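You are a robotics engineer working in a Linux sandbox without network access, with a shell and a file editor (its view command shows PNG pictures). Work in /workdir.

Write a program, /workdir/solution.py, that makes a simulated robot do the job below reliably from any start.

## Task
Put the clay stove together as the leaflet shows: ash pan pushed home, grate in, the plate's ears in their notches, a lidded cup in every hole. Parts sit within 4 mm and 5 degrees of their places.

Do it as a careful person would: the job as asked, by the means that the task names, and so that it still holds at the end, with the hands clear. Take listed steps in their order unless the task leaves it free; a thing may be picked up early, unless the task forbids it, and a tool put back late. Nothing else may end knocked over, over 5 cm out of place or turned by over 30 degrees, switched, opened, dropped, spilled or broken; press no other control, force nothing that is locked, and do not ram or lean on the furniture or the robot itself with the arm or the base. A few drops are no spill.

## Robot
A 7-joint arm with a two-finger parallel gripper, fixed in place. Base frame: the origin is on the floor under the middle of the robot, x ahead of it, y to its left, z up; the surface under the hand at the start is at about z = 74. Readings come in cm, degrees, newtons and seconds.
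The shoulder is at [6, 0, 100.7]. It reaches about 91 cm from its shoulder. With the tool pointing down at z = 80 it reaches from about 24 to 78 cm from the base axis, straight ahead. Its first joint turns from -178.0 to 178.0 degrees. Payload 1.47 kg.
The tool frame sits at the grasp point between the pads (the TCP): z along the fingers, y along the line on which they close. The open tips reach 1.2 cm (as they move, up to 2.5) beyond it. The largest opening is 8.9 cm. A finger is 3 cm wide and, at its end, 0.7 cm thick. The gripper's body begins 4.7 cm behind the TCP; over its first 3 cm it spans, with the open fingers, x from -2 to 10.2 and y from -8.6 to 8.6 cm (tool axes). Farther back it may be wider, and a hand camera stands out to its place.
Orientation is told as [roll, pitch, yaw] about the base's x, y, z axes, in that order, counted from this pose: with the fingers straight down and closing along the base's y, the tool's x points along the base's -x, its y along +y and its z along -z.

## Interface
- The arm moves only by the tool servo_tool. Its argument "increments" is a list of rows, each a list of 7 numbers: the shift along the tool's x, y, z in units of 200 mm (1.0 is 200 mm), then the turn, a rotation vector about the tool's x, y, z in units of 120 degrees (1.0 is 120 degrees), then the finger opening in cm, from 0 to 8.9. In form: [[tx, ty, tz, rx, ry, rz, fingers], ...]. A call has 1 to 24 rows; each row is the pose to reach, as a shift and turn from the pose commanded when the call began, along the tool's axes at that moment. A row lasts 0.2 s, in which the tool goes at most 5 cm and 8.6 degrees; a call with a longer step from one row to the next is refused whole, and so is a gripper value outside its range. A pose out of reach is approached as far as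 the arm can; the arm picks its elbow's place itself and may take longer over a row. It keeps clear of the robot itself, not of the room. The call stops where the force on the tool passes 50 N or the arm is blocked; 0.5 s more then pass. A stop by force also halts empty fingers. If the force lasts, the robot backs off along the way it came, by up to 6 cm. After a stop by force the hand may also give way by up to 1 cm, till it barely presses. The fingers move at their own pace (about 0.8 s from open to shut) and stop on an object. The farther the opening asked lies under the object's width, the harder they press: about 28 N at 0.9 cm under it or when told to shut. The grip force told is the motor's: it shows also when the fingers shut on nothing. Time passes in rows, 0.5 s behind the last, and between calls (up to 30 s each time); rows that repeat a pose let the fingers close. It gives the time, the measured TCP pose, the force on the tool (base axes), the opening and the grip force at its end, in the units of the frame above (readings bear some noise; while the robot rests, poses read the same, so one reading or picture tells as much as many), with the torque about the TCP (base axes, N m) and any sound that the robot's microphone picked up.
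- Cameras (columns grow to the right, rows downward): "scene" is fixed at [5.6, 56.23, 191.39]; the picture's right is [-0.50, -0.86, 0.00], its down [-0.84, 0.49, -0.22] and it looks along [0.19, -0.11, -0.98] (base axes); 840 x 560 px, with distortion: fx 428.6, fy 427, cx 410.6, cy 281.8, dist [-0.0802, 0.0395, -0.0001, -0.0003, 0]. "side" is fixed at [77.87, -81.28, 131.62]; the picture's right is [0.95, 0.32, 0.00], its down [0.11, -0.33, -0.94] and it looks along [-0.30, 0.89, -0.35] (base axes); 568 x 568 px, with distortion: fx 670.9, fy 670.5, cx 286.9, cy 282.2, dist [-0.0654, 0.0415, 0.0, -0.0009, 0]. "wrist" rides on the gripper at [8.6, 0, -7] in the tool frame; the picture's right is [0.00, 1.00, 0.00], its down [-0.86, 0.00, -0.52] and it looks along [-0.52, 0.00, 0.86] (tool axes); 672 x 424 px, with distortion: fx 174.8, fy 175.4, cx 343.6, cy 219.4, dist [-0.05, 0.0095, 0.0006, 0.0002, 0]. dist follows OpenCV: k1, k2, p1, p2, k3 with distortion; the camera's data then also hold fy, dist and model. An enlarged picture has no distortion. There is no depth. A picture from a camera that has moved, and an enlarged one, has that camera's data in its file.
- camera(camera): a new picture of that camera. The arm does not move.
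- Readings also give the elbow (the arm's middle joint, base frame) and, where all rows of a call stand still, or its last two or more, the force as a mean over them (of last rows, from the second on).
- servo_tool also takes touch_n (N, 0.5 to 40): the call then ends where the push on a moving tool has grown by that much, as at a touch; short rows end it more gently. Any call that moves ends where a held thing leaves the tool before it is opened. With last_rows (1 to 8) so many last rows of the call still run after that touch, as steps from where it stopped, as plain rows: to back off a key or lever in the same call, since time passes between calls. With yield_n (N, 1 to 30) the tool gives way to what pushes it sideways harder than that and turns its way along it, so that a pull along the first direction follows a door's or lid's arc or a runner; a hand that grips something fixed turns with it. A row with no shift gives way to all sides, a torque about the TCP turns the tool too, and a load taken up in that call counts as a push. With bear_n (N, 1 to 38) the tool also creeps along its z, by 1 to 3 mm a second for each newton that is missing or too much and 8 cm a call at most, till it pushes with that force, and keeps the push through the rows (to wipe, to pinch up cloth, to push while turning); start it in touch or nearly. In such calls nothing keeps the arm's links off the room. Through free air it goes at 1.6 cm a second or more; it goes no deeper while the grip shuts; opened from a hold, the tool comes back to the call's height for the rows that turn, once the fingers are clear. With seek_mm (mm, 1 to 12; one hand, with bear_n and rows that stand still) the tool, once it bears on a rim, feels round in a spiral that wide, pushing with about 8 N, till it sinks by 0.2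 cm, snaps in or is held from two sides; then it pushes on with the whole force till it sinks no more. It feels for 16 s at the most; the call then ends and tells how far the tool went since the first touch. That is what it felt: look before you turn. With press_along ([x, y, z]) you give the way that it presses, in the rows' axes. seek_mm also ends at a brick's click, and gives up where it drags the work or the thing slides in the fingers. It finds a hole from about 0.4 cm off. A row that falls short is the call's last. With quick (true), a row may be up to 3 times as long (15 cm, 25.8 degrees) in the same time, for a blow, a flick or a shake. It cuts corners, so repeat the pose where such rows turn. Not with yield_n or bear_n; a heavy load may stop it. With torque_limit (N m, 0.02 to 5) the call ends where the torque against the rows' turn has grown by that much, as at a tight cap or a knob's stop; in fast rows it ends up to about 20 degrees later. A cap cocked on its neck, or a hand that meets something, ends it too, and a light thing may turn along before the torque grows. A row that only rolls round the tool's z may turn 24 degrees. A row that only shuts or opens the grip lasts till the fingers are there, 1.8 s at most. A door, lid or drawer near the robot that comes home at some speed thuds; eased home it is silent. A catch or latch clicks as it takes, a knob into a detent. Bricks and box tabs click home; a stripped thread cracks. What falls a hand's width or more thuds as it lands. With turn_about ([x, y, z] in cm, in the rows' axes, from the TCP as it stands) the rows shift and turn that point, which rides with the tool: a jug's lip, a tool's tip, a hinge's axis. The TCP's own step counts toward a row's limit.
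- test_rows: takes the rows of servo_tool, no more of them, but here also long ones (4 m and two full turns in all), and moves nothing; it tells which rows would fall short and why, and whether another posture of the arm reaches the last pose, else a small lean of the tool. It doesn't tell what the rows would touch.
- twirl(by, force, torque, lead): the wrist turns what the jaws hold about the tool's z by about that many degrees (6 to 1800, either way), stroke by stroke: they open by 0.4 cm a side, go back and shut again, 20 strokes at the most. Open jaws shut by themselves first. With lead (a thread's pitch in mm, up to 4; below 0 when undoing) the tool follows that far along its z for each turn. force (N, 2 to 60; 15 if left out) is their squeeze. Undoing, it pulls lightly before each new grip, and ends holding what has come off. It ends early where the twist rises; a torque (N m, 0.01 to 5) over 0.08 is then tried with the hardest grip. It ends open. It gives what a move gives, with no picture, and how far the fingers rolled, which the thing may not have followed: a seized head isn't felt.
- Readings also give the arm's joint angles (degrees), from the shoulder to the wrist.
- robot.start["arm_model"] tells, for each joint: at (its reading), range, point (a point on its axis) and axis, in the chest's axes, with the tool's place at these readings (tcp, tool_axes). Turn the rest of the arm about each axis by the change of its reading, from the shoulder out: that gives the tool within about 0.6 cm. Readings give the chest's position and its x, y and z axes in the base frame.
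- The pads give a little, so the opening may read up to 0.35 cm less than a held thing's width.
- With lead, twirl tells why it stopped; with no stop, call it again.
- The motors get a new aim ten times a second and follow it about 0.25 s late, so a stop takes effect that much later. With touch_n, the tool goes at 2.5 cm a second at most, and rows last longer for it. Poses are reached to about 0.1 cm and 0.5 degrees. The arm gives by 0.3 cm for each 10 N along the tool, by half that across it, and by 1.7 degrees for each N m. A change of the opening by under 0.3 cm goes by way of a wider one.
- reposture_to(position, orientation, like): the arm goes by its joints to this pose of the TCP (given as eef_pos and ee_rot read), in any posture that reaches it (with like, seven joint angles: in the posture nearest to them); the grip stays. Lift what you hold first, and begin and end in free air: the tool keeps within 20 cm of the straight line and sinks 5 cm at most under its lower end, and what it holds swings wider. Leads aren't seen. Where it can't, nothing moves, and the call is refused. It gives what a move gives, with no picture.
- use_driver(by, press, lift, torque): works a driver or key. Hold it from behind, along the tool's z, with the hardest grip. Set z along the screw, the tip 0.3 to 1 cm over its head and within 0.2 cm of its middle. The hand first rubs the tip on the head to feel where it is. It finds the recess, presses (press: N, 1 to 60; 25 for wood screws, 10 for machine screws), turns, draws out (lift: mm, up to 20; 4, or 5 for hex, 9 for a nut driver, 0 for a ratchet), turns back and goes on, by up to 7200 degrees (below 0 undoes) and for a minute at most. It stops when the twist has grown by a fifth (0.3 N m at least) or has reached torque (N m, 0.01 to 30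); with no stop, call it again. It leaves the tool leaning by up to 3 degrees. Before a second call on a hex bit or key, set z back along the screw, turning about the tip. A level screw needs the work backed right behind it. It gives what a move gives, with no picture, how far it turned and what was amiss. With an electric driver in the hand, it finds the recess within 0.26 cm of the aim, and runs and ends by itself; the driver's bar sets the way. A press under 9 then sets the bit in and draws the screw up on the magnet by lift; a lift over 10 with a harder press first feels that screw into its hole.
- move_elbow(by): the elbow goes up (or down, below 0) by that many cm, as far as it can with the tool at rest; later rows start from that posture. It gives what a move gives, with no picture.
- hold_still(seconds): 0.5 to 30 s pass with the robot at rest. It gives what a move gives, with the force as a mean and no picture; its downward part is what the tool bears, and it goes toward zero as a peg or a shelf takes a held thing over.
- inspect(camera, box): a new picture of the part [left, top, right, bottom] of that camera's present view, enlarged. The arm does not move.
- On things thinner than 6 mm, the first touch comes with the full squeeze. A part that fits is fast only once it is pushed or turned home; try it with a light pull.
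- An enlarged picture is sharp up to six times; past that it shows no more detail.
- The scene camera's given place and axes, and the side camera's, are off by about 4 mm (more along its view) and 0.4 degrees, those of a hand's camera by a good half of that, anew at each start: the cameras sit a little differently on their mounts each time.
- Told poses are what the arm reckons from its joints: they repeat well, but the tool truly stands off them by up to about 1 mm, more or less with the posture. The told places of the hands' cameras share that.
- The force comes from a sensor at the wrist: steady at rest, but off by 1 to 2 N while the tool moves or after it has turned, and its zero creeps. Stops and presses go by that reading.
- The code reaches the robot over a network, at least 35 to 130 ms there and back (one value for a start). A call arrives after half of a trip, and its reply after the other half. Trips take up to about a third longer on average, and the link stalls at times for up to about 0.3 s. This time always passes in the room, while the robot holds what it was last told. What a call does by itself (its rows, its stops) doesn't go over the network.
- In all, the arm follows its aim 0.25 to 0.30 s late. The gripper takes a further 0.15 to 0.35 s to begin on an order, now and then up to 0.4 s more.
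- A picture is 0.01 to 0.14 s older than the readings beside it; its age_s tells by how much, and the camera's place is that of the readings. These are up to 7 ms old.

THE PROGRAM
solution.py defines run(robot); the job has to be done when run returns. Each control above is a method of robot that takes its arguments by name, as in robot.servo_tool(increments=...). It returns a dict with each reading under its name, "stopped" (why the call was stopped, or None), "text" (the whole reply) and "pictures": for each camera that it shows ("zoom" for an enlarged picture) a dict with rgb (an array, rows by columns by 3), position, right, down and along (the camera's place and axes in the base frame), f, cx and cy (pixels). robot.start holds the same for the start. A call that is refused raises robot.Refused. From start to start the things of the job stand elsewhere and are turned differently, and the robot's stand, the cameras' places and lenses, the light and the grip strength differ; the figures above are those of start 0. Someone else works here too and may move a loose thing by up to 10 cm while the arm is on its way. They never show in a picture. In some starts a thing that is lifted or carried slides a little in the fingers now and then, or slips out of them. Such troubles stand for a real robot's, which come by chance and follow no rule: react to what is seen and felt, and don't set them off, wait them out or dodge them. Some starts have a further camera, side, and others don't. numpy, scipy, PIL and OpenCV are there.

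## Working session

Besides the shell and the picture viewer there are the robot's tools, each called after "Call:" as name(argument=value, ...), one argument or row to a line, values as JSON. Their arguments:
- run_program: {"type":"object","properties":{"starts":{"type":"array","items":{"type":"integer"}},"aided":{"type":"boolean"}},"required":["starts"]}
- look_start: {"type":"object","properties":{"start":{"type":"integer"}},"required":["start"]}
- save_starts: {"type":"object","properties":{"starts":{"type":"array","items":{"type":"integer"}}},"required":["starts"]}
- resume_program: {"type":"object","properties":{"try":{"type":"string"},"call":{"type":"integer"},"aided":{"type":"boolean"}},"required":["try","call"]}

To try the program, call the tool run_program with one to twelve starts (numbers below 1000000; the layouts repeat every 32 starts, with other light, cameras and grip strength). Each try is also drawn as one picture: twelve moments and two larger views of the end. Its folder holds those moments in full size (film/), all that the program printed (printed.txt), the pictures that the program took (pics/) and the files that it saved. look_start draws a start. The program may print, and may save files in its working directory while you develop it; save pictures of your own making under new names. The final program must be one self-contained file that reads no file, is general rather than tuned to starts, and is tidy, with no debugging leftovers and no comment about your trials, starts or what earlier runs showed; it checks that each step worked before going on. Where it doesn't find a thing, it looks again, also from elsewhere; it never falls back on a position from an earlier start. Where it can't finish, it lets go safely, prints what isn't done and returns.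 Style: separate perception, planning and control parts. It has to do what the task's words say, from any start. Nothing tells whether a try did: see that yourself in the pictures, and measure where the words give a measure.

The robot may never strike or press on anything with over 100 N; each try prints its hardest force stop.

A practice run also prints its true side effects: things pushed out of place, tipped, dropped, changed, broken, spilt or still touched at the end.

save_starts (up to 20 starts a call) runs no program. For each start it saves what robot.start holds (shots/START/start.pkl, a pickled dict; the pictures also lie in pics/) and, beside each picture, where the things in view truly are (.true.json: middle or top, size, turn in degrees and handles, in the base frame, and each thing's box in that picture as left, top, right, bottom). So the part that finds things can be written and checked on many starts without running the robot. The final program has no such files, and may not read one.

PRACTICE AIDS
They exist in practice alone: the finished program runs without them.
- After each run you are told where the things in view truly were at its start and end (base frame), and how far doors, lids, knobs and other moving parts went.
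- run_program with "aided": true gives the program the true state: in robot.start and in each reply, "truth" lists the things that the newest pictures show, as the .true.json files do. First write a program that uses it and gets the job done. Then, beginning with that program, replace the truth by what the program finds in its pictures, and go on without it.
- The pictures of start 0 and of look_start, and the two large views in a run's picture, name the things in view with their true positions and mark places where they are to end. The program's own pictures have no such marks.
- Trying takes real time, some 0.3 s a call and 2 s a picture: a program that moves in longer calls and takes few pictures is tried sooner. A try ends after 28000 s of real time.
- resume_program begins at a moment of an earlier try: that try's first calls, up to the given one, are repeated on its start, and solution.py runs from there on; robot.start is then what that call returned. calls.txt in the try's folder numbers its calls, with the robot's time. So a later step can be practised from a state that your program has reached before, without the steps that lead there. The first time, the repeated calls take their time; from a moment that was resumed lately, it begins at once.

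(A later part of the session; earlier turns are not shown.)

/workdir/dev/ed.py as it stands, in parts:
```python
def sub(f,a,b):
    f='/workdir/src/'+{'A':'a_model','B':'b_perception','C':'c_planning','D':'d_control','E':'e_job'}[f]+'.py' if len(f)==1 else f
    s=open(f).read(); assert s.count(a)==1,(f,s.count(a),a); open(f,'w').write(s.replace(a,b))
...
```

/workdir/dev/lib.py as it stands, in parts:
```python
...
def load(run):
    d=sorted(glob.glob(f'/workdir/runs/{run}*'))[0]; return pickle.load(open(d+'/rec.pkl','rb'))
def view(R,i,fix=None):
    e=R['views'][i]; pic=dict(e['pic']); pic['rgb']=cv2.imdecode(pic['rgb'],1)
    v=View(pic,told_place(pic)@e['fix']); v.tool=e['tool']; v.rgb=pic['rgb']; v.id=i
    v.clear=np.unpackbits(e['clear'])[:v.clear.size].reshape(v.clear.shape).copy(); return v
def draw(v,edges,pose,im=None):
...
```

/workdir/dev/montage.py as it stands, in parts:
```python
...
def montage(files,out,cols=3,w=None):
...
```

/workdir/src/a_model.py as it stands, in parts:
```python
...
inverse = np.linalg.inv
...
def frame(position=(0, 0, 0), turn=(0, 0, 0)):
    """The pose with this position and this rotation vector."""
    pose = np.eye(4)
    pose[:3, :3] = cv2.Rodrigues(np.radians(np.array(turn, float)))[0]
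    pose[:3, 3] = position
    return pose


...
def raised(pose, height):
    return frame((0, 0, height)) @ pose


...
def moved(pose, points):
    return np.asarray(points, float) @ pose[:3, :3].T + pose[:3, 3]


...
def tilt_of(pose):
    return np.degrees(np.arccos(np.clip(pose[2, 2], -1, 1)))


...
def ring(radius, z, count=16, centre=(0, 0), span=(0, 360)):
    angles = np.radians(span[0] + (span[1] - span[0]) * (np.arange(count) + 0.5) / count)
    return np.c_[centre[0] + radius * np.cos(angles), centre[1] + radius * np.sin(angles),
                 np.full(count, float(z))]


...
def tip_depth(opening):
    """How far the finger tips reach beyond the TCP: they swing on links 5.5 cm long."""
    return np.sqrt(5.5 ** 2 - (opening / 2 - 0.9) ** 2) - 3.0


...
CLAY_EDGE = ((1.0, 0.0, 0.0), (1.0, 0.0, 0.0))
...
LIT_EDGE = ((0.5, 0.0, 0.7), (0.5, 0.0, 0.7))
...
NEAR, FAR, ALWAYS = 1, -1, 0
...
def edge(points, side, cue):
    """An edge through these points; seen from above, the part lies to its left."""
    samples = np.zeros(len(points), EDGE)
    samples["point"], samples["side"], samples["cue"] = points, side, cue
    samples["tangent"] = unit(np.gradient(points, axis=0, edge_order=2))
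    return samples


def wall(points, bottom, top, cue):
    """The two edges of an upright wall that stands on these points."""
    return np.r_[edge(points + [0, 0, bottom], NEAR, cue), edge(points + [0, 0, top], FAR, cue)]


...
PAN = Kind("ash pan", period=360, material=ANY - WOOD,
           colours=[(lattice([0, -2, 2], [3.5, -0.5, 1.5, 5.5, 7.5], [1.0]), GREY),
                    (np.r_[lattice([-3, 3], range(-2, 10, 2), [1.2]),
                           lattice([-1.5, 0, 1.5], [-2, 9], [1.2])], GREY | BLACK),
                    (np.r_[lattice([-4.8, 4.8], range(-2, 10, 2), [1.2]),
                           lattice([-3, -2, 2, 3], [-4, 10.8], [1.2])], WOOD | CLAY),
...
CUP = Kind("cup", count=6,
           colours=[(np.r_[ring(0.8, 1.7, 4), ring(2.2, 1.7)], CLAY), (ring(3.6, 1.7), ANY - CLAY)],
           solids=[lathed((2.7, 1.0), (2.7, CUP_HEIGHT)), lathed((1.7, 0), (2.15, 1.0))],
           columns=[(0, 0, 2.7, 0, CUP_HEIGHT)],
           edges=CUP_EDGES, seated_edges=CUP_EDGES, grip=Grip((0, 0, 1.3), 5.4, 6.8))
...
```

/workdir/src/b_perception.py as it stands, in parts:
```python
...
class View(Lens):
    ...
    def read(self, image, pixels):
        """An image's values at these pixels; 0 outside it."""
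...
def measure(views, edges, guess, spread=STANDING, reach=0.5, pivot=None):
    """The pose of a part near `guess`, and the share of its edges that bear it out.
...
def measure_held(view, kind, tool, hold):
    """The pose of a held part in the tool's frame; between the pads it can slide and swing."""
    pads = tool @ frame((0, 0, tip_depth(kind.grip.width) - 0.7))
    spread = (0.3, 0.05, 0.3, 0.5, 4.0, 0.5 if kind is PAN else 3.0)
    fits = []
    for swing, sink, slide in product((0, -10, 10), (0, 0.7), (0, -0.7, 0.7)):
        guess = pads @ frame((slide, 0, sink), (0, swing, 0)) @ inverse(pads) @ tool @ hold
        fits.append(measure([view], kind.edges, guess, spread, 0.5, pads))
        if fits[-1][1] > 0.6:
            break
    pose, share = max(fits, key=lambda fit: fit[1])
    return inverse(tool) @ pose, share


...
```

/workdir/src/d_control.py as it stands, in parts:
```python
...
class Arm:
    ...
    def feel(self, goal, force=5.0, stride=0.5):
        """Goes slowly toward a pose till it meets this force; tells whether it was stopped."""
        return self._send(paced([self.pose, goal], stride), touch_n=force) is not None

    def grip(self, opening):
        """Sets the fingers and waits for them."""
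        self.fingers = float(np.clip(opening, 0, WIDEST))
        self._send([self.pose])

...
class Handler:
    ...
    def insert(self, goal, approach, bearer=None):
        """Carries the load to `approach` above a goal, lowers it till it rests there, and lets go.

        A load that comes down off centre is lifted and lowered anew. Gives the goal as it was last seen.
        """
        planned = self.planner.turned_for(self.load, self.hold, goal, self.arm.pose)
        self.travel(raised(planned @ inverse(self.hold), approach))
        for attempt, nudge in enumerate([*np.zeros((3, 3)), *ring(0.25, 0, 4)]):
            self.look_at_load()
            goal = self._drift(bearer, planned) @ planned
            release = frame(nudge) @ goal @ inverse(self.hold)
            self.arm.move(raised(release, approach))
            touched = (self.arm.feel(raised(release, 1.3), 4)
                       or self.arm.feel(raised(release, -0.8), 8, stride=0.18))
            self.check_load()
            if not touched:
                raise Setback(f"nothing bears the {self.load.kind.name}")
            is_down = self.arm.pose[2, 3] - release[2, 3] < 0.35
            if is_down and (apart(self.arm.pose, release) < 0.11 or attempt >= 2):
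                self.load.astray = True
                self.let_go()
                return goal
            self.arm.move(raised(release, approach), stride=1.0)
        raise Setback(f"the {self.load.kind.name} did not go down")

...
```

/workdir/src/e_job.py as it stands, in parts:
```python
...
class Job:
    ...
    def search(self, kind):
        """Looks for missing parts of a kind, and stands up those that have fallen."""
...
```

```bash
cd /workdir && sed -n 282,340p src/c_planning.py; sed -n 1,30p src/d_control.py; cat dev/wrap.py; cat dev/build.sh; cat dev/ed.py; ls runs | tail -20; df -h /workdir
```

```text
    def route(self, start, goal, last_joint, opening, load=None, hold=None):
        """Poses from start to goal: round the shoulder, and up and down as the obstacles demand."""
        def polar(tool, near_twist):
            offset = tool[:3, 3] - SHOULDER
            twist = near_twist + wrapped(twist_of(tool) - near_twist)
            return np.array([bearing(offset), np.hypot(*offset[:2]), z, twist, *hand_angles(tool)[1:]])

        z = min(start[2, 3], goal[2, 3])
        first, last = polar(start, -last_joint / 2), polar(goal, 0.0)
        count = 2 + int(np.linalg.norm((last - first) * [0.7, 0.7, 0, 0.17, 0.3, 0.3]))
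        level = [polar_pose(*values) for values in np.linspace(first, last, count)]
        level[1:-1] = [within_reach(tool, 2.0) for tool in level[1:-1]]
        corners = np.zeros((0, 3)) if load is None else moved(hold, load.kind.corners)
        heights = np.array([self._safe_height(np.r_[arm_points(tool, opening), moved(tool, corners)], load)
                            for tool in level])
        heights[[0, -1]] = np.maximum(heights[[0, -1]], [start[2, 3] - z, goal[2, 3] - z])
        heights = np.minimum(np.maximum.accumulate(heights), np.maximum.accumulate(heights[::-1])[::-1])
        heights = (heights - 1.5 * abs(np.arange(count) - np.arange(count)[:, None])).max(1)
        return [within_reach(raised(tool, height)) for tool, height in zip(level, heights)] + [goal]

    def way_out(self, tool, body, direction, without=None):
        """The shift along a direction after which nothing overhangs a body that rides with the tool."""
        for length in np.arange(0, 15, 0.5):
            beside, _, below = self._gaps(moved(tool, body) + length * direction, without)
            if not ((beside < 0.5) & (below > 1.0)).any():
                break
        return length * direction

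    def _safe_height(self, points, without):
        """How far these points have to be lifted to pass over everything near them."""
        beside, above, _ = self._gaps(points, without)
        return max(TABLE_Z + CARRY_HEIGHT - points[:, 2].min(), 2.0 - above[beside < 2.5].min(initial=np.inf))


# ======================================================================================
# Control
# ======================================================================================


def rotation_vector(pose):
    return Rotation.from_matrix(pose[:3, :3]).as_rotvec(degrees=True)


def paced(path, stride):
    """Rows along a path that gather speed, go at most `stride` and 7 degrees each, and ease off."""
    path = np.array(path)
    marks = np.cumsum([0] + [max(np.linalg.norm(step[:3, 3]) / stride,
                                 np.linalg.norm(rotation_vector(step)) / 7.0, 1e-4)
                             for step in inverse(path[:-1]) @ path[1:]])
    ramp = np.arange(1, np.ceil(marks[-1]) + 3)
    progress = np.cumsum(np.minimum(3, np.minimum(ramp, ramp[::-1])))
    stops = progress / progress[-1] * marks[-1]
    rows = np.tile(np.eye(4), (len(stops), 1, 1))
    rows[:, :3, :3] = Slerp(marks, Rotation.from_matrix(path[:, :3, :3]))(stops).as_matrix()
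    rows[:, :3, 3] = np.stack([np.interp(stops, marks, axis) for axis in path[:, :3, 3].T], 1)
    return rows


def offset(pose, other):
    """The shift and the turn that lead from one pose to another, in the first one's axes."""
    step = inverse(pose) @ other
    return step[:3, 3], rotation_vector(step)


# ---- DEV ----
import pickle as _pk, time as _tm, traceback as _tb
np.set_printoptions(precision=2, suppress=True, linewidth=200)
_N={'clay stove':STOVE,'ash pan':PAN,'fire grate':GRATE,'mould plate':PLATE,'clay cake cup':CUP,'clay cup lid':LID}
class _D: f=None; truth=None; n=0; t=0; job=None; rec=[]; pics=0; prev=None; depth=0
def _log(*a):
    print('[%d %.0f]'%(_D.n,_D.t),' '*_D.depth,*a,file=_D.f,flush=True)
def _fmt(o): return '%s %s yaw %s tilt %s z %s'%(o['name'][-5:],o['centre'],o.get('yaw'),o.get('tilt'),o.get('foot_top_z'))
class _R:
    def __init__(s,r): s._r=r; s.start=r.start; s.Refused=r.Refused
    def __getattr__(s,k):
        fn=getattr(s._r,k)
        def call(**kw):
            _D.n+=1
            try: r=fn(**kw)
            except s._r.Refused as e:
                _log('REFUSED',k,e); raise
            _D.t=r.get('time_s',_D.t)
            for p in r.get('pictures',{}).values(): _D.pics+=1; p['id']=_D.n
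            if k not in('camera','inspect','hold_still'):
                extra={q:r[q] for q in r if q not in ('stopped','text','time_s','eef_pos','ee_rot','force','mean force','torque','grip_width','finger_force','joint angles','elbow',"joints allow a turn about the tool's z of",'chest position','chest axes','truth','pictures')}
                _log('.',k[:5],len(kw.get('increments',[])),kw.get('touch_n',''),r['eef_pos'],r['ee_rot'],'F',r['force'],'w',r['grip_width'],'q',[round(q) for q in r['joint angles']],('STOP '+r['stopped'][:150]) if r['stopped'] else '',extra or '', r['text'][:120].replace('\n',' ') if 'short' in r['text'] else '')
            if r.get('truth'):
                T=r['truth']; held=_D.job and _D.job.load
                if _D.prev is not None:
                    for o in T:
                        same=[p for p in _D.prev if p['name']==o['name']]
                        near=held and _N.get(o['name']) is held.kind and np.linalg.norm(np.array(o['centre'])-(r.get('eef_pos') or _D.job.arm.pose[:3,3]))<6
                        if near and 'eef_pos' in r and k=='servo_tool': _log('     held',np.subtract(o['centre'],r['eef_pos']),'yaw',o['yaw'],'tilt',o['tilt'],o['foot_top_z'])
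                        if not near and not any(np.linalg.norm(np.subtract(p['centre'],o['centre']))<0.15 and abs(p.get('tilt',0)-o.get('tilt',0))<2 for p in same): _log('   CHANGED',_fmt(o))
                _D.prev=T+[p for p in (_D.prev or []) if p not in T][:60]; _D.truth=T
            return r
        return call
def _vs(kind,pose):
    c=[o for o in _D.truth or [] if _N.get(o['name']) is kind]
    if not c: return ''
    h=max(q[4] for q in kind.columns); mid=moved(pose,(0,0,h/2))
    o=min(c,key=lambda o:np.linalg.norm(mid-o['centre']))
    return 'err %s dyaw %.1f true tilt %s'%(mid-o['centre'],wrapped(yaw_of(pose)-o['yaw'],kind.period or 360) if kind.period or kind is STOVE else 0,o.get('tilt'))
def _kind(edges):
    for k in _N.values():
        if edges is k.edges or edges is k.seated_edges: return k
    for k in _N.values():
        if (np.abs(k.edges['point']-edges['point'][0]).sum(1)<1e-6).any(): return k
_view_init=View.__init__
def _vi(s,picture,fix): _view_init(s,picture,fix); s.id=picture.get('id'); s.picture=picture; s.tool=_D.job.arm.pose
View.__init__=_vi
def _pack(v): return dict(pic={k:(cv2.imencode('.jpg',np.asarray(x),[1,96])[1] if k=='rgb' else x) for k,x in v.picture.items()},fix=inverse(told_place(v.picture))@v.pose,tool=v.tool,clear=np.packbits(v.clear))
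_views={}
_measure=measure
def measure(views,edges,guess,*a,**k):
    p,s=_measure(views,edges,guess,*a,**k); kind=_kind(edges)
    _log('measure pic',*[v.id for v in views],kind and kind.name,p[:3,3],'yaw %.1f tilt %.1f share %.2f'%(yaw_of(p),tilt_of(p),s),'moved',p[:3,3]-guess[:3,3],_vs(kind,p) if kind else '')
    for view in views: _views[view.id]=_pack(view); _D.rec.append(dict(id=view.id,kind=kind and kind.name,edges=edges,guess=guess,pose=p,share=s,truth=_D.truth,args=a))
    return p,s
_fs=fit_silhouette
def fit_silhouette(views,kind,centre,heights):
    t=_tm.process_time(); p,s=_fs(views,kind,centre,heights)
    _log('SILHOUETTE pic',*[v.id for v in views],kind.name,p[:3,3],'tilt %.0f share %.2f cpu %.0f'%(tilt_of(p),s,_tm.process_time()-t),_vs(kind,p))
    for v in views: _views[v.id]=_pack(v)
    _D.sil.append(dict(ids=[v.id for v in views],kind=kind.name,centre=centre,heights=heights,pose=p,share=s,truth=_D.truth))
    return p,s
_D.sil=[]
_calibrate=calibrate
def calibrate(views,stove):
    f,p,s=_calibrate(views,stove); _log('calibrate',f[:3,3],rotation_vector(f),p[:3,3],'yaw %.2f share %.2f'%(yaw_of(p),s),_vs(STOVE,p))
    for v in views: _views[v.id]=dict(_pack(v),fix=inverse(told_place(v.picture))@v.pose@f); _D.rec.append(dict(id=v.id,kind='stove',edges=STOVE.edges,guess=stove,pose=p,share=s,truth=_D.truth))
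    return f,p,s
def _trace(cls,name):
    fn=getattr(cls,name)
    def w(s,*a,**k):
        (_log if cls is not World else lambda *a:0)('>',name,*[x.kind.name+str(x.pose[:3,3]) if isinstance(x,Part) else x.name for x in a if isinstance(x,(Part,Kind))]); _D.depth+=1
        try: return fn(s,*a,**k)
        except Setback as e:
            if not getattr(e,'seen',0): e.seen=1; _log('SETBACK',e)
            raise
        finally:
            _D.depth-=1
            if cls is World:
                _views[a[0].id]=_pack(a[0]); _log('world pic',a[0].id,' '.join('%s(%.1f,%.1f)'%(p.kind.name[-5:],*p.pose[:2,3]) for p in s.parts if not p.seated), *(['leaflet',s.leaflet[:2,3],round(yaw_of(s.leaflet))] if name=='survey' and s.leaflet is not None else []))
    setattr(cls,name,w)
for _c in [c for c in list(globals().values()) if isinstance(c,type) and c.__name__ in ('Job','Handler')]:
    for _n,_f in list(vars(_c).items()):
        if callable(_f) and not isinstance(_f,staticmethod) and _n[0]!='_' and _n not in('suspects','look_at','look_from','__init__','run','steps','wide_views','check_load','pan_at','part_view','stove_view','travel','is_holding','close_up','_follow_route','open_place','attempt','grasp','locate','look_at_load','let_go','loose','hover'): _trace(_c,_n)
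_trace(World,'survey'); _trace(World,'notice')
_send0=Arm._send
def _send(s,poses,**k):
    r=_send0(s,poses,**k)
    if not r:
        a,b=offset(poses[-1],s.pose)
        if abs(a).max()>0.12 or abs(b).max()>0.6: _log('   miss',a,b)
    return r
Arm._send=_send
_job_init=Job.__init__
def _ji(s,r): _job_init(s,r); _D.job=getattr(s,'hand',s)
Job.__init__=_ji
_run=run
def run(robot):
    _D.f=open('log.txt','w'); _D.truth=_D.prev=robot.start.get('truth'); t0=_tm.time(); c0=_tm.process_time()
    try: _run(_R(robot))
    except Exception: _log(_tb.format_exc()); print(_tb.format_exc()[-700:])
    _log('END real %.0f cpu %.0f pics %d'%(_tm.time()-t0,_tm.process_time()-c0,_D.pics))
    if _D.truth:
        o=[o for o in _D.truth if o['name']=='clay stove']
        if o:
            S=inverse(upright(*o[0]['centre'][:2],74,o[0]['yaw']))
            for q in _D.truth: _log('FINAL',q['name'],moved(S,q['centre']),round(wrapped(q.get('yaw',0)-o[0]['yaw'])),q.get('tilt'))
    _pk.dump(dict(rec=_D.rec,views=_views,sil=_D.sil),open('rec.pkl','wb'))
#!/bin/bash
cd /workdir
cat src/[a-z]_*.py > solution.py
if [ "$1" != "final" ]; then cat dev/wrap.py >> solution.py; for f in "$@"; do cat $f >> solution.py; done; fi
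python3 -c "import solution" && wc -l solution.py
def sub(f,a,b):
    f='/workdir/src/'+{'A':'a_model','B':'b_perception','C':'c_planning','D':'d_control','E':'e_job'}[f]+'.py' if len(f)==1 else f
    s=open(f).read(); assert s.count(a)==1,(f,s.count(a),a); open(f,'w').write(s.replace(a,b))
def span(f,a,b,new):
    """replace from marker a up to (not including) marker b (None: end)"""
    f='/workdir/src/'+{'A':'a_model','B':'b_perception','C':'c_planning','D':'d_control','E':'e_job'}[f]+'.py' if len(f)==1 else f
    s=open(f).read(); assert s.count(a)==1,(f,s.count(a),a); i=s.index(a); j=len(s) if b is None else s.index(b,i+1); open(f,'w').write(s[:i]+new+s[j:])
029_start141
029_start142
029_start143
029_start144
029_start145
029_start146
029_start147
030_start144
031_start141
032_start192
032_start193
032_start194
032_start195
032_start196
032_start197
032_start198
032_start199
032_start200
032_start201
032_start202
Filesystem      Size  Used Avail Use% Mounted on
/dev/vda        252G  7.5G   74G  10% /
```

```bash
cd /workdir && cat > dev/t_held.py <<'E'
import re,glob,sys,numpy as np
from collections import OrderedDict
pat=re.compile(r'measure pic (\d+) (ash pan|grate|mould plate|cup|lid) .*tilt ([\d.]+) share ([\d.]+) moved .* err \[(.*?)\] dyaw \S+ true tilt (\S+)')
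rows=[]
for f in sorted(glob.glob('runs/0[23][0-9]_start*/log.txt')):
    seq=OrderedDict()
    for l in open(f):
        m=pat.search(l)
        if m: seq.setdefault((m[1],m[2]),[]).append((float(m[4]),float(m[3]),np.array(m[5].split(),float),float(m[6]) if m[6]!='None' else 0))
    for k,s in seq.items():
        if len(s)>1 and s[0][0]<=0.6:
            rows.append((f[5:-8],k,s))
print(len(rows))
def e(x): return np.hypot(np.linalg.norm(x[2]),(x[1]-x[3])/20)
for name,k,s in rows:
    b=max(range(len(s)),key=lambda i:s[i][0])
    if b and abs(e(s[0])-e(s[b]))>0.06:
        print(name,k,len(s),'first %.2f e %.2f | best#%d %.2f e %.2f'%(s[0][0],e(s[0]),b,s[b][0],e(s[b])), 'true tilt',s[0][3])
E
python3 dev/t_held.py
```

```text
27
021_start21 ('215', 'cup') 2 first 0.54 e 0.24 | best#1 0.79 e 0.06 true tilt 0.0
021_start21 ('237', 'cup') 2 first 0.45 e 0.38 | best#1 0.67 e 0.08 true tilt 0.0
022_start26 ('214', 'cup') 13 first 0.52 e 0.27 | best#12 0.78 e 0.08 true tilt 0.0
022_start26 ('320', 'cup') 13 first 0.46 e 0.18 | best#12 0.74 e 0.07 true tilt 0.0
024_start104 ('121', 'cup') 13 first 0.50 e 0.27 | best#12 0.72 e 0.12 true tilt 0.0
024_start104 ('184', 'cup') 2 first 0.52 e 0.31 | best#1 0.63 e 0.07 true tilt 0.0
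024_start116 ('172', 'cup') 18 first 0.49 e 0.25 | best#1 0.57 e 0.35 true tilt 0.0
024_start116 ('193', 'cup') 18 first 0.51 e 0.21 | best#3 0.57 e 0.33 true tilt 1.0
024_start116 ('245', 'cup') 4 first 0.57 e 0.21 | best#3 0.66 e 0.31 true tilt 1.0
024_start120 ('141', 'cup') 13 first 0.50 e 0.27 | best#12 0.73 e 0.16 true tilt 0.0
024_start120 ('240', 'cup') 17 first 0.50 e 0.31 | best#16 0.66 e 0.13 true tilt 0.0
025_start135 ('310', 'cup') 2 first 0.54 e 0.24 | best#1 0.82 e 0.06 true tilt 0.0
025_start136 ('284', 'cup') 2 first 0.51 e 0.28 | best#1 0.69 e 0.07 true tilt 0.0
026_start137 ('47', 'cup') 2 first 0.49 e 0.26 | best#1 0.77 e 0.09 true tilt 0.0
029_start143 ('220', 'cup') 4 first 0.59 e 0.12 | best#3 0.72 e 0.38 true tilt 0.0
029_start145 ('264', 'cup') 13 first 0.52 e 0.25 | best#12 0.74 e 0.09 true tilt 0.0
029_start145 ('356', 'cup') 2 first 0.48 e 0.28 | best#1 0.71 e 0.10 true tilt 0.0
029_start145 ('378', 'cup') 13 first 0.49 e 0.24 | best#12 0.75 e 0.08 true tilt 0.0
032_start192 ('193', 'cup') 13 first 0.50 e 0.25 | best#12 0.72 e 0.12 true tilt 0.0
032_start192 ('214', 'cup') 5 first 0.51 e 0.26 | best#4 0.71 e 0.07 true tilt 0.0
032_start199 ('233', 'cup') 2 first 0.58 e 0.23 | best#1 0.76 e 0.08 true tilt 0.0
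032_start199 ('254', 'cup') 3 first 0.57 e 0.32 | best#2 0.79 e 0.07 true tilt 2.0
032_start201 ('133', 'cup') 4 first 0.56 e 0.08 | best#3 0.61 e 0.45 true tilt 0.0
032_start201 ('160', 'cup') 10 first 0.55 e 0.24 | best#9 0.61 e 0.57 true tilt 1.0
032_start201 ('223', 'cup') 18 first 0.49 e 0.24 | best#6 0.53 e 0.34 true tilt 0.0
032_start201 ('244', 'cup') 18 first 0.48 e 0.15 | best#1 0.52 e 0.29 true tilt 1.0
```

```bash
cd /workdir && grep -E "measure pic (133|160|223|244) " runs/032_start201/log.txt | cut -c1-190 | awk 'NR<=16 || (NR>=33&&NR<=36)'; cat dev/lib.py
```

```text
[133 227]      measure pic 133 cup [44.46 51.96 87.42] yaw 29.1 tilt 1.4 share 0.56 moved [ 0.01 -0.04 -0.01] err [-0.02 -0.02  0.02] dyaw 0.0 true tilt 0
[133 227]      measure pic 133 cup [43.78 51.34 86.94] yaw 29.4 tilt 8.6 share 0.38 moved [-0.17 -0.17 -0.5 ] err [-0.84 -0.79 -0.48] dyaw 0.0 true tilt 0
[133 227]      measure pic 133 cup [44.65 52.16 87.61] yaw 28.8 tilt 2.3 share 0.44 moved [-0.3  -0.33  0.18] err [0.18 0.19 0.21] dyaw 0.0 true tilt 0
[133 227]      measure pic 133 cup [44.23 51.76 87.16] yaw 29.3 tilt 5.7 share 0.61 moved [-0.22 -0.24  0.43] err [-0.19 -0.16 -0.24] dyaw 0.0 true tilt 0
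[160 268]      measure pic 160 cup [44.46 51.92 87.37] yaw 14.1 tilt 4.7 share 0.55 moved [-0.05 -0.08 -0.12] err [-0.07 -0.02 -0.14] dyaw 0.0 true tilt 1
[160 268]      measure pic 160 cup [44.2  51.7  87.21] yaw 14.3 tilt 2.5 share 0.25 moved [ 0.2   0.19 -0.27] err [-0.43 -0.34 -0.29] dyaw 0.0 true tilt 1
[160 268]      measure pic 160 cup [44.68 52.17 87.62] yaw 14.4 tilt 2.6 share 0.45 moved [-0.32 -0.32  0.14] err [0.13 0.2  0.12] dyaw 0.0 true tilt 1
[160 268]      measure pic 160 cup [44.3  51.79 87.21] yaw 14.1 tilt 5.9 share 0.58 moved [-0.2  -0.21  0.42] err [-0.21 -0.13 -0.3 ] dyaw 0.0 true tilt 1
[160 268]      measure pic 160 cup [44.21 51.71 87.11] yaw 14.3 tilt 6.6 share 0.56 moved [0.21 0.19 0.32] err [-0.29 -0.2  -0.4 ] dyaw 0.0 true tilt 1
[160 268]      measure pic 160 cup [45.1  52.56 86.65] yaw 13.6 tilt 0.8 share 0.04 moved [ 0.1   0.07 -0.13] err [ 0.52  0.56 -0.85] dyaw 0.0 true tilt 1
[160 268]      measure pic 160 cup [44.35 51.83 87.27] yaw 14.1 tilt 5.7 share 0.56 moved [ 0.08  0.07 -0.25] err [-0.16 -0.09 -0.24] dyaw 0.0 true tilt 1
[160 268]      measure pic 160 cup [43.45 50.97 87.97] yaw 13.9 tilt 11.0 share 0.22 moved [-0.31 -0.31  0.45] err [-0.98 -0.87  0.45] dyaw 0.0 true tilt 1
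[160 268]      measure pic 160 cup [44.59 52.08 87.52] yaw 14.5 tilt 3.6 share 0.47 moved [-0.18 -0.18  0.01] err [0.05 0.13 0.02] dyaw 0.0 true tilt 1
[160 268]      measure pic 160 cup [44.23 51.73 87.14] yaw 14.0 tilt 6.8 share 0.61 moved [-0.03 -0.04  0.32] err [-0.27 -0.18 -0.37] dyaw 0.0 true tilt 1
[223 357]      measure pic 223 cup [33.03 49.05 87.35] yaw 14.4 tilt 4.6 share 0.49 moved [-0.08 -0.08 -0.09] err [ 0.01  0.   -0.06] dyaw 0.0 true tilt 0
[223 357]      measure pic 223 cup [32.9  48.98 87.23] yaw 15.1 tilt 5.4 share 0.51 moved [ 0.41  0.2  -0.2 ] err [-0.1  -0.06 -0.17] dyaw 0.0 true tilt 0
[244 387]      measure pic 244 cup [41.25 40.6  87.52] yaw 29.7 tilt 3.3 share 0.48 moved [-0.02 -0.05  0.01] err [0.08 0.06 0.02] dyaw 0.0 true tilt 1
[244 387]      measure pic 244 cup [41.12 40.38 87.33] yaw 29.7 tilt 4.8 share 0.52 moved [ 0.21  0.34 -0.18] err [-0.03 -0.13 -0.18] dyaw 0.0 true tilt 1
[244 387]      measure pic 244 cup [41.47 40.94 87.83] yaw 28.9 tilt 1.0 share 0.47 moved [-0.15 -0.31  0.32] err [0.28 0.36 0.33] dyaw 0.0 true tilt 1
[244 387]      measure pic 244 cup [41.09 40.34 87.28] yaw 29.5 tilt 5.2 share 0.51 moved [-0.18 -0.31  0.47] err [-0.05 -0.17 -0.23] dyaw 0.0 true tilt 1
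import sys,pickle,json,glob,time,os
sys.path.insert(0,'/workdir/dev'); from montage import montage
exec(''.join(open(f).read() for f in sorted(glob.glob('/workdir/src/[a-z]_*.py'))))
np.set_printoptions(precision=2,suppress=True,linewidth=170)
N={'clay stove':STOVE,'ash pan':PAN,'fire grate':GRATE,'mould plate':PLATE,'clay cake cup':CUP,'clay cup lid':LID}
K={k.name:k for k in N.values()}
def load(run):
    d=sorted(glob.glob(f'/workdir/runs/{run}*'))[0]; return pickle.load(open(d+'/rec.pkl','rb'))
def view(R,i,fix=None):
    e=R['views'][i]; pic=dict(e['pic']); pic['rgb']=cv2.imdecode(pic['rgb'],1)
    v=View(pic,told_place(pic)@e['fix']); v.tool=e['tool']; v.rgb=pic['rgb']; v.id=i
    v.clear=np.unpackbits(e['clear'])[:v.clear.size].reshape(v.clear.shape).copy(); return v
def draw(v,edges,pose,im=None):
    if im is None:
        im=np.array(v.rgb[...,::-1]); im=(255*(im/255.)**0.75).astype(np.uint8); im[v.clear==0]=im[v.clear==0]//4*3+np.array([50,0,0],np.uint8)
        cv2.putText(im,str(v.id),(5,25),0,0.8,(255,255,0),2)
    if edges is None: return im
    P=inverse(v.pose)@pose
    pts,nm,_=find_edges(v,edges,P,0.12)
    q=moved(P,edges['point']); facing=-(np.cross(edges['tangent']@P[:3,:3].T,P[:3,2])*unit(q)).sum(1)
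    for p in v.project(moved(pose,edges['point'][(edges['side']==0)|(edges['side']*facing>0.03)])): cv2.circle(im,tuple(int(round(x)) for x in p),1,(0,0,255),-1)
    ok=np.abs((moved(P,pts)*nm).sum(1))<0.07
    for p in v.project(moved(pose,pts[ok])): cv2.circle(im,tuple(int(round(x)) for x in p),1,(0,255,0),-1)
    return im
if __name__=='__main__':
    R=load(sys.argv[1]); ims=[]
    for i in map(int,sys.argv[2:]):
        v=view(R,i); im=draw(v,None,None)
        rs=[r for r in R['rec'] if r['id']==i]
        for r in {r['kind']:r for r in rs}.values(): im=draw(v,r['edges'],r['pose'],im)
        ims.append(im)
    montage(ims,'/workdir/view/m.jpg',2 if len(ims)<5 else 3,672 if len(ims)<5 else 520)
```

```bash
cd /workdir && cat > dev/t_h2.py <<'E'
import sys; sys.path.insert(0,'/workdir/dev')
from lib import *
R=load('032_start201'); ims=[]
for i in (133,160):
    v=view(R,i); rs=[r for r in R['rec'] if r['id']==i]
    ims.append(draw(v,rs[0]['edges'],rs[0]['pose']))
    ims.append(draw(v,rs[-1]['edges'],rs[-1]['pose']))
montage(ims,'/workdir/view/m.jpg',2,672)
E
python3 dev/t_h2.py
```

```text
(no output)
```

View /workdir/view/m.jpg

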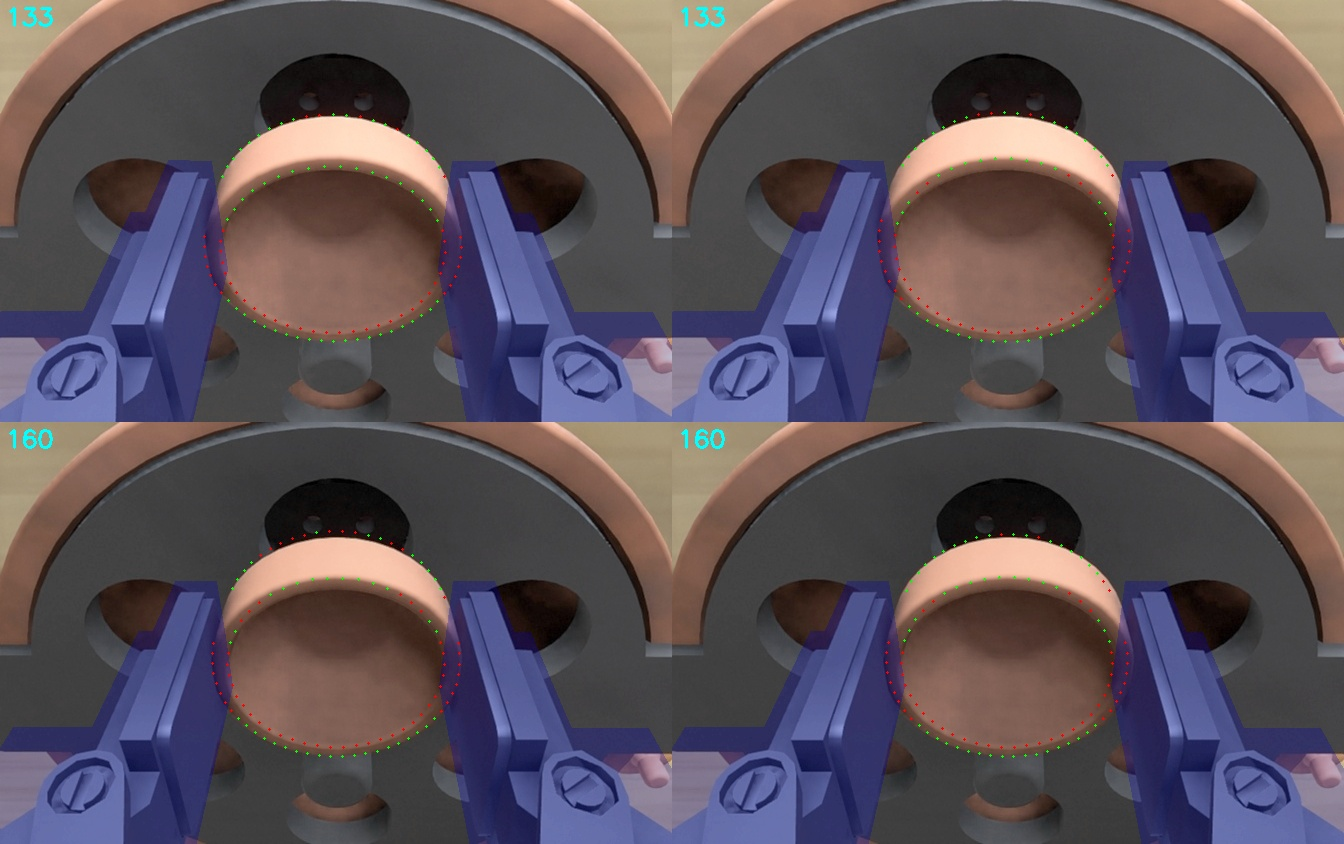

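```bash
cd /workdir && cat > dev/t_h3.py <<'E'
import sys; sys.path.insert(0,'/workdir/dev')
from lib import *
out=[]
for d in sorted(glob.glob('/workdir/runs/0[23]*_start*/rec.pkl')):
    run=d.split('/')[-2]
    if run[:3] not in('021','024','025','026','029','032','022'): continue
    R=pickle.load(open(d,'rb')); seen=set(); n=0
    for r in R['rec']:
        if r['kind']=='cup' and len(r.get('args',()))==3 and r['id'] not in seen and r['truth']:
            seen.add(r['id'])
            many=sum(q['id']==r['id'] for q in R['rec'])>1
            if not many and n>=2: continue
            n+=not many
            c=[o for o in r['truth'] if o['name']=='clay cake cup']
            if not c: continue
            o=min(c,key=lambda o:np.linalg.norm(moved(r['pose'],(0,0,1.2))-o['centre']))
            out.append(dict(run=run,id=r['id'],R=dict(views={r['id']:R['views'][r['id']]}),guess=r['guess'],truth=o,many=many))
pickle.dump(out,open('/workdir/dev/held.pkl','wb')); print(len(out),sum(o['many'] for o in out))
E
python3 dev/t_h3.py
cat > dev/t_h4.py <<'E'
import sys; sys.path.insert(0,'/workdir/dev')
import lib
from lib import *
D=pickle.load(open('/workdir/dev/held.pkl','rb'))
V=[view(d['R'],d['id']) for d in D]
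def ev(name,edges,show=False):
    CUP.edges=edges; E=[];S=[]
    for d,v in zip(D,V):
        h,s=measure_held(v,CUP,v.tool,inverse(v.tool)@d['guess']); p=v.tool@h
        if s<=0.4: p=d['guess']
        E.append(np.hypot(np.linalg.norm(moved(p,(0,0,1.2))-d['truth']['centre']),(tilt_of(p)-d['truth']['tilt'])/20)); S.append(s)
    E=np.array(E);S=np.array(S)
    print(name,'med %.3f p90 %.3f n>0.2 %d n>0.3 %d share med %.2f p10 %.2f'%(np.median(E),np.percentile(E,90),(E>0.2).sum(),(E>0.3).sum(),np.median(S),np.percentile(S,10)),flush=True)
    if show: print([(d['run'],d['id'],round(e,2),round(s,2)) for d,e,s in zip(D,E.tolist(),S.tolist()) if e>0.2])
if __name__=='__main__':
    W=lambda cue:wall(ring(2.68,0,60),1.03,2.36,cue)
    M=lambda cue,side=ALWAYS:edge(ring(2.34,2.39,48,span=(360,0)),side,cue)
    B=((0,0,0.7),(0,0,0.7))
    ev('now',np.r_[W(CLAY_EDGE),M(LIT_EDGE)],1)
    ev('bright mouth',np.r_[W(CLAY_EDGE),M(B)],1)
    ev('lit wall',np.r_[W(((1,0,0),(0.5,0,0.7))),M(LIT_EDGE)],1)
    ev('both',np.r_[W(((1,0,0),(0.5,0,0.7))),M(B)],1)
E
time python3 dev/t_h4.py
```

```text
137 27
now med 0.088 p90 0.183 n>0.2 10 n>0.3 4 share med 0.85 p10 0.70
[('021_start21', 237, 0.47, 0.62), ('024_start116', 109, 0.3, 0.63), ('024_start116', 193, 0.34, 0.58), ('025_start137', 179, 0.2, 0.74), ('029_start143', 213, 0.23, 0.7), ('029_start143', 220, 0.24, 0.71), ('029_start144', 201, 0.37, 0.67), ('032_start192', 130, 0.22, 0.69), ('032_start201', 133, 0.29, 0.63), ('032_start201', 160, 0.42, 0.6)]
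bright mouth med 0.090 p90 0.185 n>0.2 10 n>0.3 7 share med 0.85 p10 0.67
[('021_start21', 237, 0.4, 0.61), ('022_start26', 214, 0.77, 0.61), ('024_start116', 109, 0.41, 0.64), ('025_start137', 179, 0.2, 0.74), ('029_start143', 220, 0.37, 0.71), ('029_start144', 201, 0.38, 0.66), ('032_start192', 130, 0.21, 0.7), ('032_start192', 193, 0.53, 0.61), ('032_start201', 133, 0.29, 0.63), ('032_start201', 160, 0.45, 0.61)]
lit wall med 0.088 p90 0.170 n>0.2 9 n>0.3 7 share med 0.89 p10 0.74
[('024_start116', 245, 0.37, 0.67), ('025_start137', 179, 0.2, 0.73), ('026_start137', 68, 0.41, 0.71), ('029_start144', 201, 0.24, 0.88), ('029_start145', 378, 0.42, 0.62), ('032_start192', 214, 0.32, 0.76), ('032_start199', 254, 0.31, 0.61), ('032_start201', 160, 0.66, 0.61), ('032_start201', 244, 0.44, 0.65)]
both med 0.088 p90 0.188 n>0.2 12 n>0.3 9 share med 0.89 p10 0.70
[('021_start21', 237, 0.4, 0.62), ('022_start26', 214, 0.8, 0.62), ('024_start116', 245, 0.27, 0.61), ('025_start137', 179, 0.2, 0.73), ('026_start137', 68, 0.41, 0.71), ('029_start144', 201, 0.24, 0.88), ('029_start145', 378, 0.42, 0.62), ('032_start192', 193, 0.53, 0.61), ('032_start192', 214, 0.31, 0.6), ('032_start199', 254, 0.31, 0.61), ('032_start201', 160, 0.64, 0.62), ('032_start201', 244, 0.44, 0.63)]
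real	0m27.125s
user	0m26.219s
sys	0m1.087s
```

```bash
cd /workdir && cat > dev/t_h5.py <<'E'
import sys; sys.path.insert(0,'/workdir/dev')
import t_h4
from t_h4 import *
def mk(reaches,thr,last=False):
    def measure_held(view, kind, tool, hold):
        pads = tool @ frame((0, 0, tip_depth(kind.grip.width) - 0.7))
        spread = (0.3, 0.05, 0.3, 0.5, 4.0, 0.5 if kind is PAN else 3.0)
        fits = []
        for swing, sink, slide, reach in product((0, -10, 10), (0, 0.7), (0, -0.7, 0.7), reaches):
            guess = pads @ frame((slide, 0, sink), (0, swing, 0)) @ inverse(pads) @ tool @ hold
            fits.append(measure([view], kind.edges, guess, spread, reach, pads))
            if fits[-1][1] > thr:
                break
        pose, share = max(fits, key=lambda fit: fit[1])
        return inverse(tool) @ pose, share
    t_h4.measure_held=measure_held
W=lambda cue:wall(ring(2.68,0,60),1.03,2.36,cue)
M=lambda cue,side=ALWAYS:edge(ring(2.34,2.39,48,span=(360,0)),side,cue)
for re_,thr in (((0.5,),0.75),((0.2,0.5),0.6),((0.2,0.5),0.72)):
    mk(re_,thr); t=time.time()
    ev(f'{re_} {thr} now',np.r_[W(CLAY_EDGE),M(LIT_EDGE)],1)
    ev(f'{re_} {thr} lit wall',np.r_[W(((1,0,0),(0.5,0,0.7))),M(LIT_EDGE)],1); print(time.time()-t)
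E
time python3 dev/t_h5.py
```

```text
(0.5,) 0.75 now med 0.086 p90 0.164 n>0.2 8 n>0.3 5 share med 0.85 p10 0.73
[('021_start14', 142, 0.74, 0.68), ('024_start116', 193, 0.34, 0.58), ('025_start137', 179, 0.2, 0.74), ('029_start143', 213, 0.21, 0.73), ('029_start144', 201, 0.23, 0.87), ('032_start192', 130, 0.6, 0.75), ('032_start201', 133, 0.38, 0.67), ('032_start201', 160, 0.42, 0.6)]
(0.5,) 0.75 lit wall med 0.084 p90 0.157 n>0.2 4 n>0.3 2 share med 0.89 p10 0.75
[('024_start116', 245, 0.3, 0.78), ('025_start137', 179, 0.22, 0.74), ('029_start144', 201, 0.24, 0.88), ('032_start192', 214, 0.32, 0.76)]
35.95879411697388
(0.2, 0.5) 0.6 now med 0.084 p90 0.150 n>0.2 3 n>0.3 0 share med 0.86 p10 0.71
[('025_start137', 179, 0.2, 0.74), ('029_start144', 201, 0.24, 0.87), ('032_start192', 130, 0.23, 0.68)]
(0.2, 0.5) 0.6 lit wall med 0.082 p90 0.150 n>0.2 3 n>0.3 1 share med 0.89 p10 0.75
[('025_start137', 179, 0.2, 0.73), ('029_start144', 201, 0.24, 0.89), ('032_start199', 254, 0.31, 0.61)]
8.19786787033081
(0.2, 0.5) 0.72 now med 0.084 p90 0.150 n>0.2 5 n>0.3 3 share med 0.86 p10 0.73
[('021_start14', 142, 0.74, 0.68), ('022_start26', 342, 0.68, 0.63), ('025_start137', 179, 0.2, 0.74), ('029_start144', 201, 0.24, 0.87), ('032_start192', 130, 0.36, 0.73)]
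(0.2, 0.5) 0.72 lit wall med 0.082 p90 0.150 n>0.2 2 n>0.3 0 share med 0.89 p10 0.75
[('025_start137', 179, 0.2, 0.73), ('029_start144', 201, 0.24, 0.89)]
28.16711139678955
real	1m15.272s
user	1m14.137s
sys	0m1.220s
```

```bash
cd /workdir && cat > dev/t_h6.py <<'E'
import sys; sys.path.insert(0,'/workdir/dev')
import t_h4
from t_h4 import *
exec(open('/workdir/dev/t_h5.py').read().split('for re_,thr in')[0])
rng=np.random.default_rng(0)
for d,v in zip(D,V):
    pads = v.tool @ frame((0, 0, tip_depth(5.4) - 0.7))
    d['guess']=pads@frame((rng.uniform(-.5,.5),0,-rng.uniform(0,.6)),(0,rng.uniform(-6,6),0))@inverse(pads)@d['guess']
for re_,thr in (((0.5,),0.6),((0.2,0.5),0.6),((0.2,0.5),0.7)):
    mk(re_,thr); t=time.time()
    ev(f'{re_} {thr} now',np.r_[W(CLAY_EDGE),M(LIT_EDGE)])
    ev(f'{re_} {thr} lit wall',np.r_[W(((1,0,0),(0.5,0,0.7))),M(LIT_EDGE)]); print(time.time()-t)
E
time python3 dev/t_h6.py
```

```text
(0.5,) 0.6 now med 0.094 p90 0.221 n>0.2 16 n>0.3 7 share med 0.85 p10 0.67
(0.5,) 0.6 lit wall med 0.096 p90 0.204 n>0.2 15 n>0.3 9 share med 0.89 p10 0.72
20.90263795852661
(0.2, 0.5) 0.6 now med 0.098 p90 0.323 n>0.2 23 n>0.3 16 share med 0.83 p10 0.67
(0.2, 0.5) 0.6 lit wall med 0.097 p90 0.310 n>0.2 19 n>0.3 15 share med 0.88 p10 0.72
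16.00498652458191
(0.2, 0.5) 0.7 now med 0.092 p90 0.182 n>0.2 11 n>0.3 6 share med 0.86 p10 0.71
(0.2, 0.5) 0.7 lit wall med 0.093 p90 0.183 n>0.2 9 n>0.3 6 share med 0.89 p10 0.74
33.58924126625061
real	1m13.149s
user	1m12.284s
sys	0m0.960s
```

```bash
cd /workdir && python3 - <<'E'
import sys; sys.path.insert(0,'/workdir/dev')
from ed import *
sub('B','''        fits.append(measure([view], kind.edges, guess, spread, 0.5, pads))
        if fits[-1][1] > 0.6:
            break
    pose, share = max(fits, key=lambda fit: fit[1])
''','''        fits += [measure([view], kind.edges, guess, spread, reach, pads) for reach in (0.2, 0.5)]
        pose, share = max(fits, key=lambda fit: fit[1])
        if share > 0.6:
            break
''')
sub('D','self.arm.feel(raised(release, -0.8), 8, stride=0.18))','self.arm.feel(raised(release, -1.0), 8, stride=0.18))')
E
cat > dev/t_h7.py <<'E'
import sys; sys.path.insert(0,'/workdir/dev')
from t_h4 import *
ev('plain',CUP.edges,1)
rng=np.random.default_rng(0)
for d,v in zip(D,V):
    pads = v.tool @ frame((0, 0, tip_depth(5.4) - 0.7))
    d['guess']=pads@frame((rng.uniform(-.5,.5),0,-rng.uniform(0,.6)),(0,rng.uniform(-6,6),0))@inverse(pads)@d['guess']
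ev('perturbed',CUP.edges,1)
E
python3 dev/t_h7.py; dev/build.sh
```

```text
plain med 0.084 p90 0.150 n>0.2 3 n>0.3 0 share med 0.86 p10 0.71
[('025_start137', 179, 0.2, 0.74), ('029_start144', 201, 0.24, 0.87), ('032_start192', 130, 0.22, 0.69)]
perturbed med 0.095 p90 0.222 n>0.2 16 n>0.3 9 share med 0.86 p10 0.70
[('021_start14', 142, 0.21, 0.65), ('021_start21', 237, 0.49, 0.62), ('022_start26', 342, 0.36, 0.62), ('024_start104', 163, 0.36, 0.62), ('024_start104', 184, 0.36, 0.69), ('024_start116', 109, 0.26, 0.64), ('025_start135', 310, 0.29, 0.67), ('025_start136', 284, 0.38, 0.74), ('025_start137', 179, 0.21, 0.74), ('026_start137', 68, 0.44, 0.68), ('029_start143', 220, 0.26, 0.73), ('029_start144', 201, 0.24, 0.87), ('029_start145', 378, 0.45, 0.72), ('029_start147', 281, 0.28, 0.62), ('032_start192', 130, 0.34, 0.71), ('032_start201', 244, 0.32, 0.61)]
1908 solution.py
```

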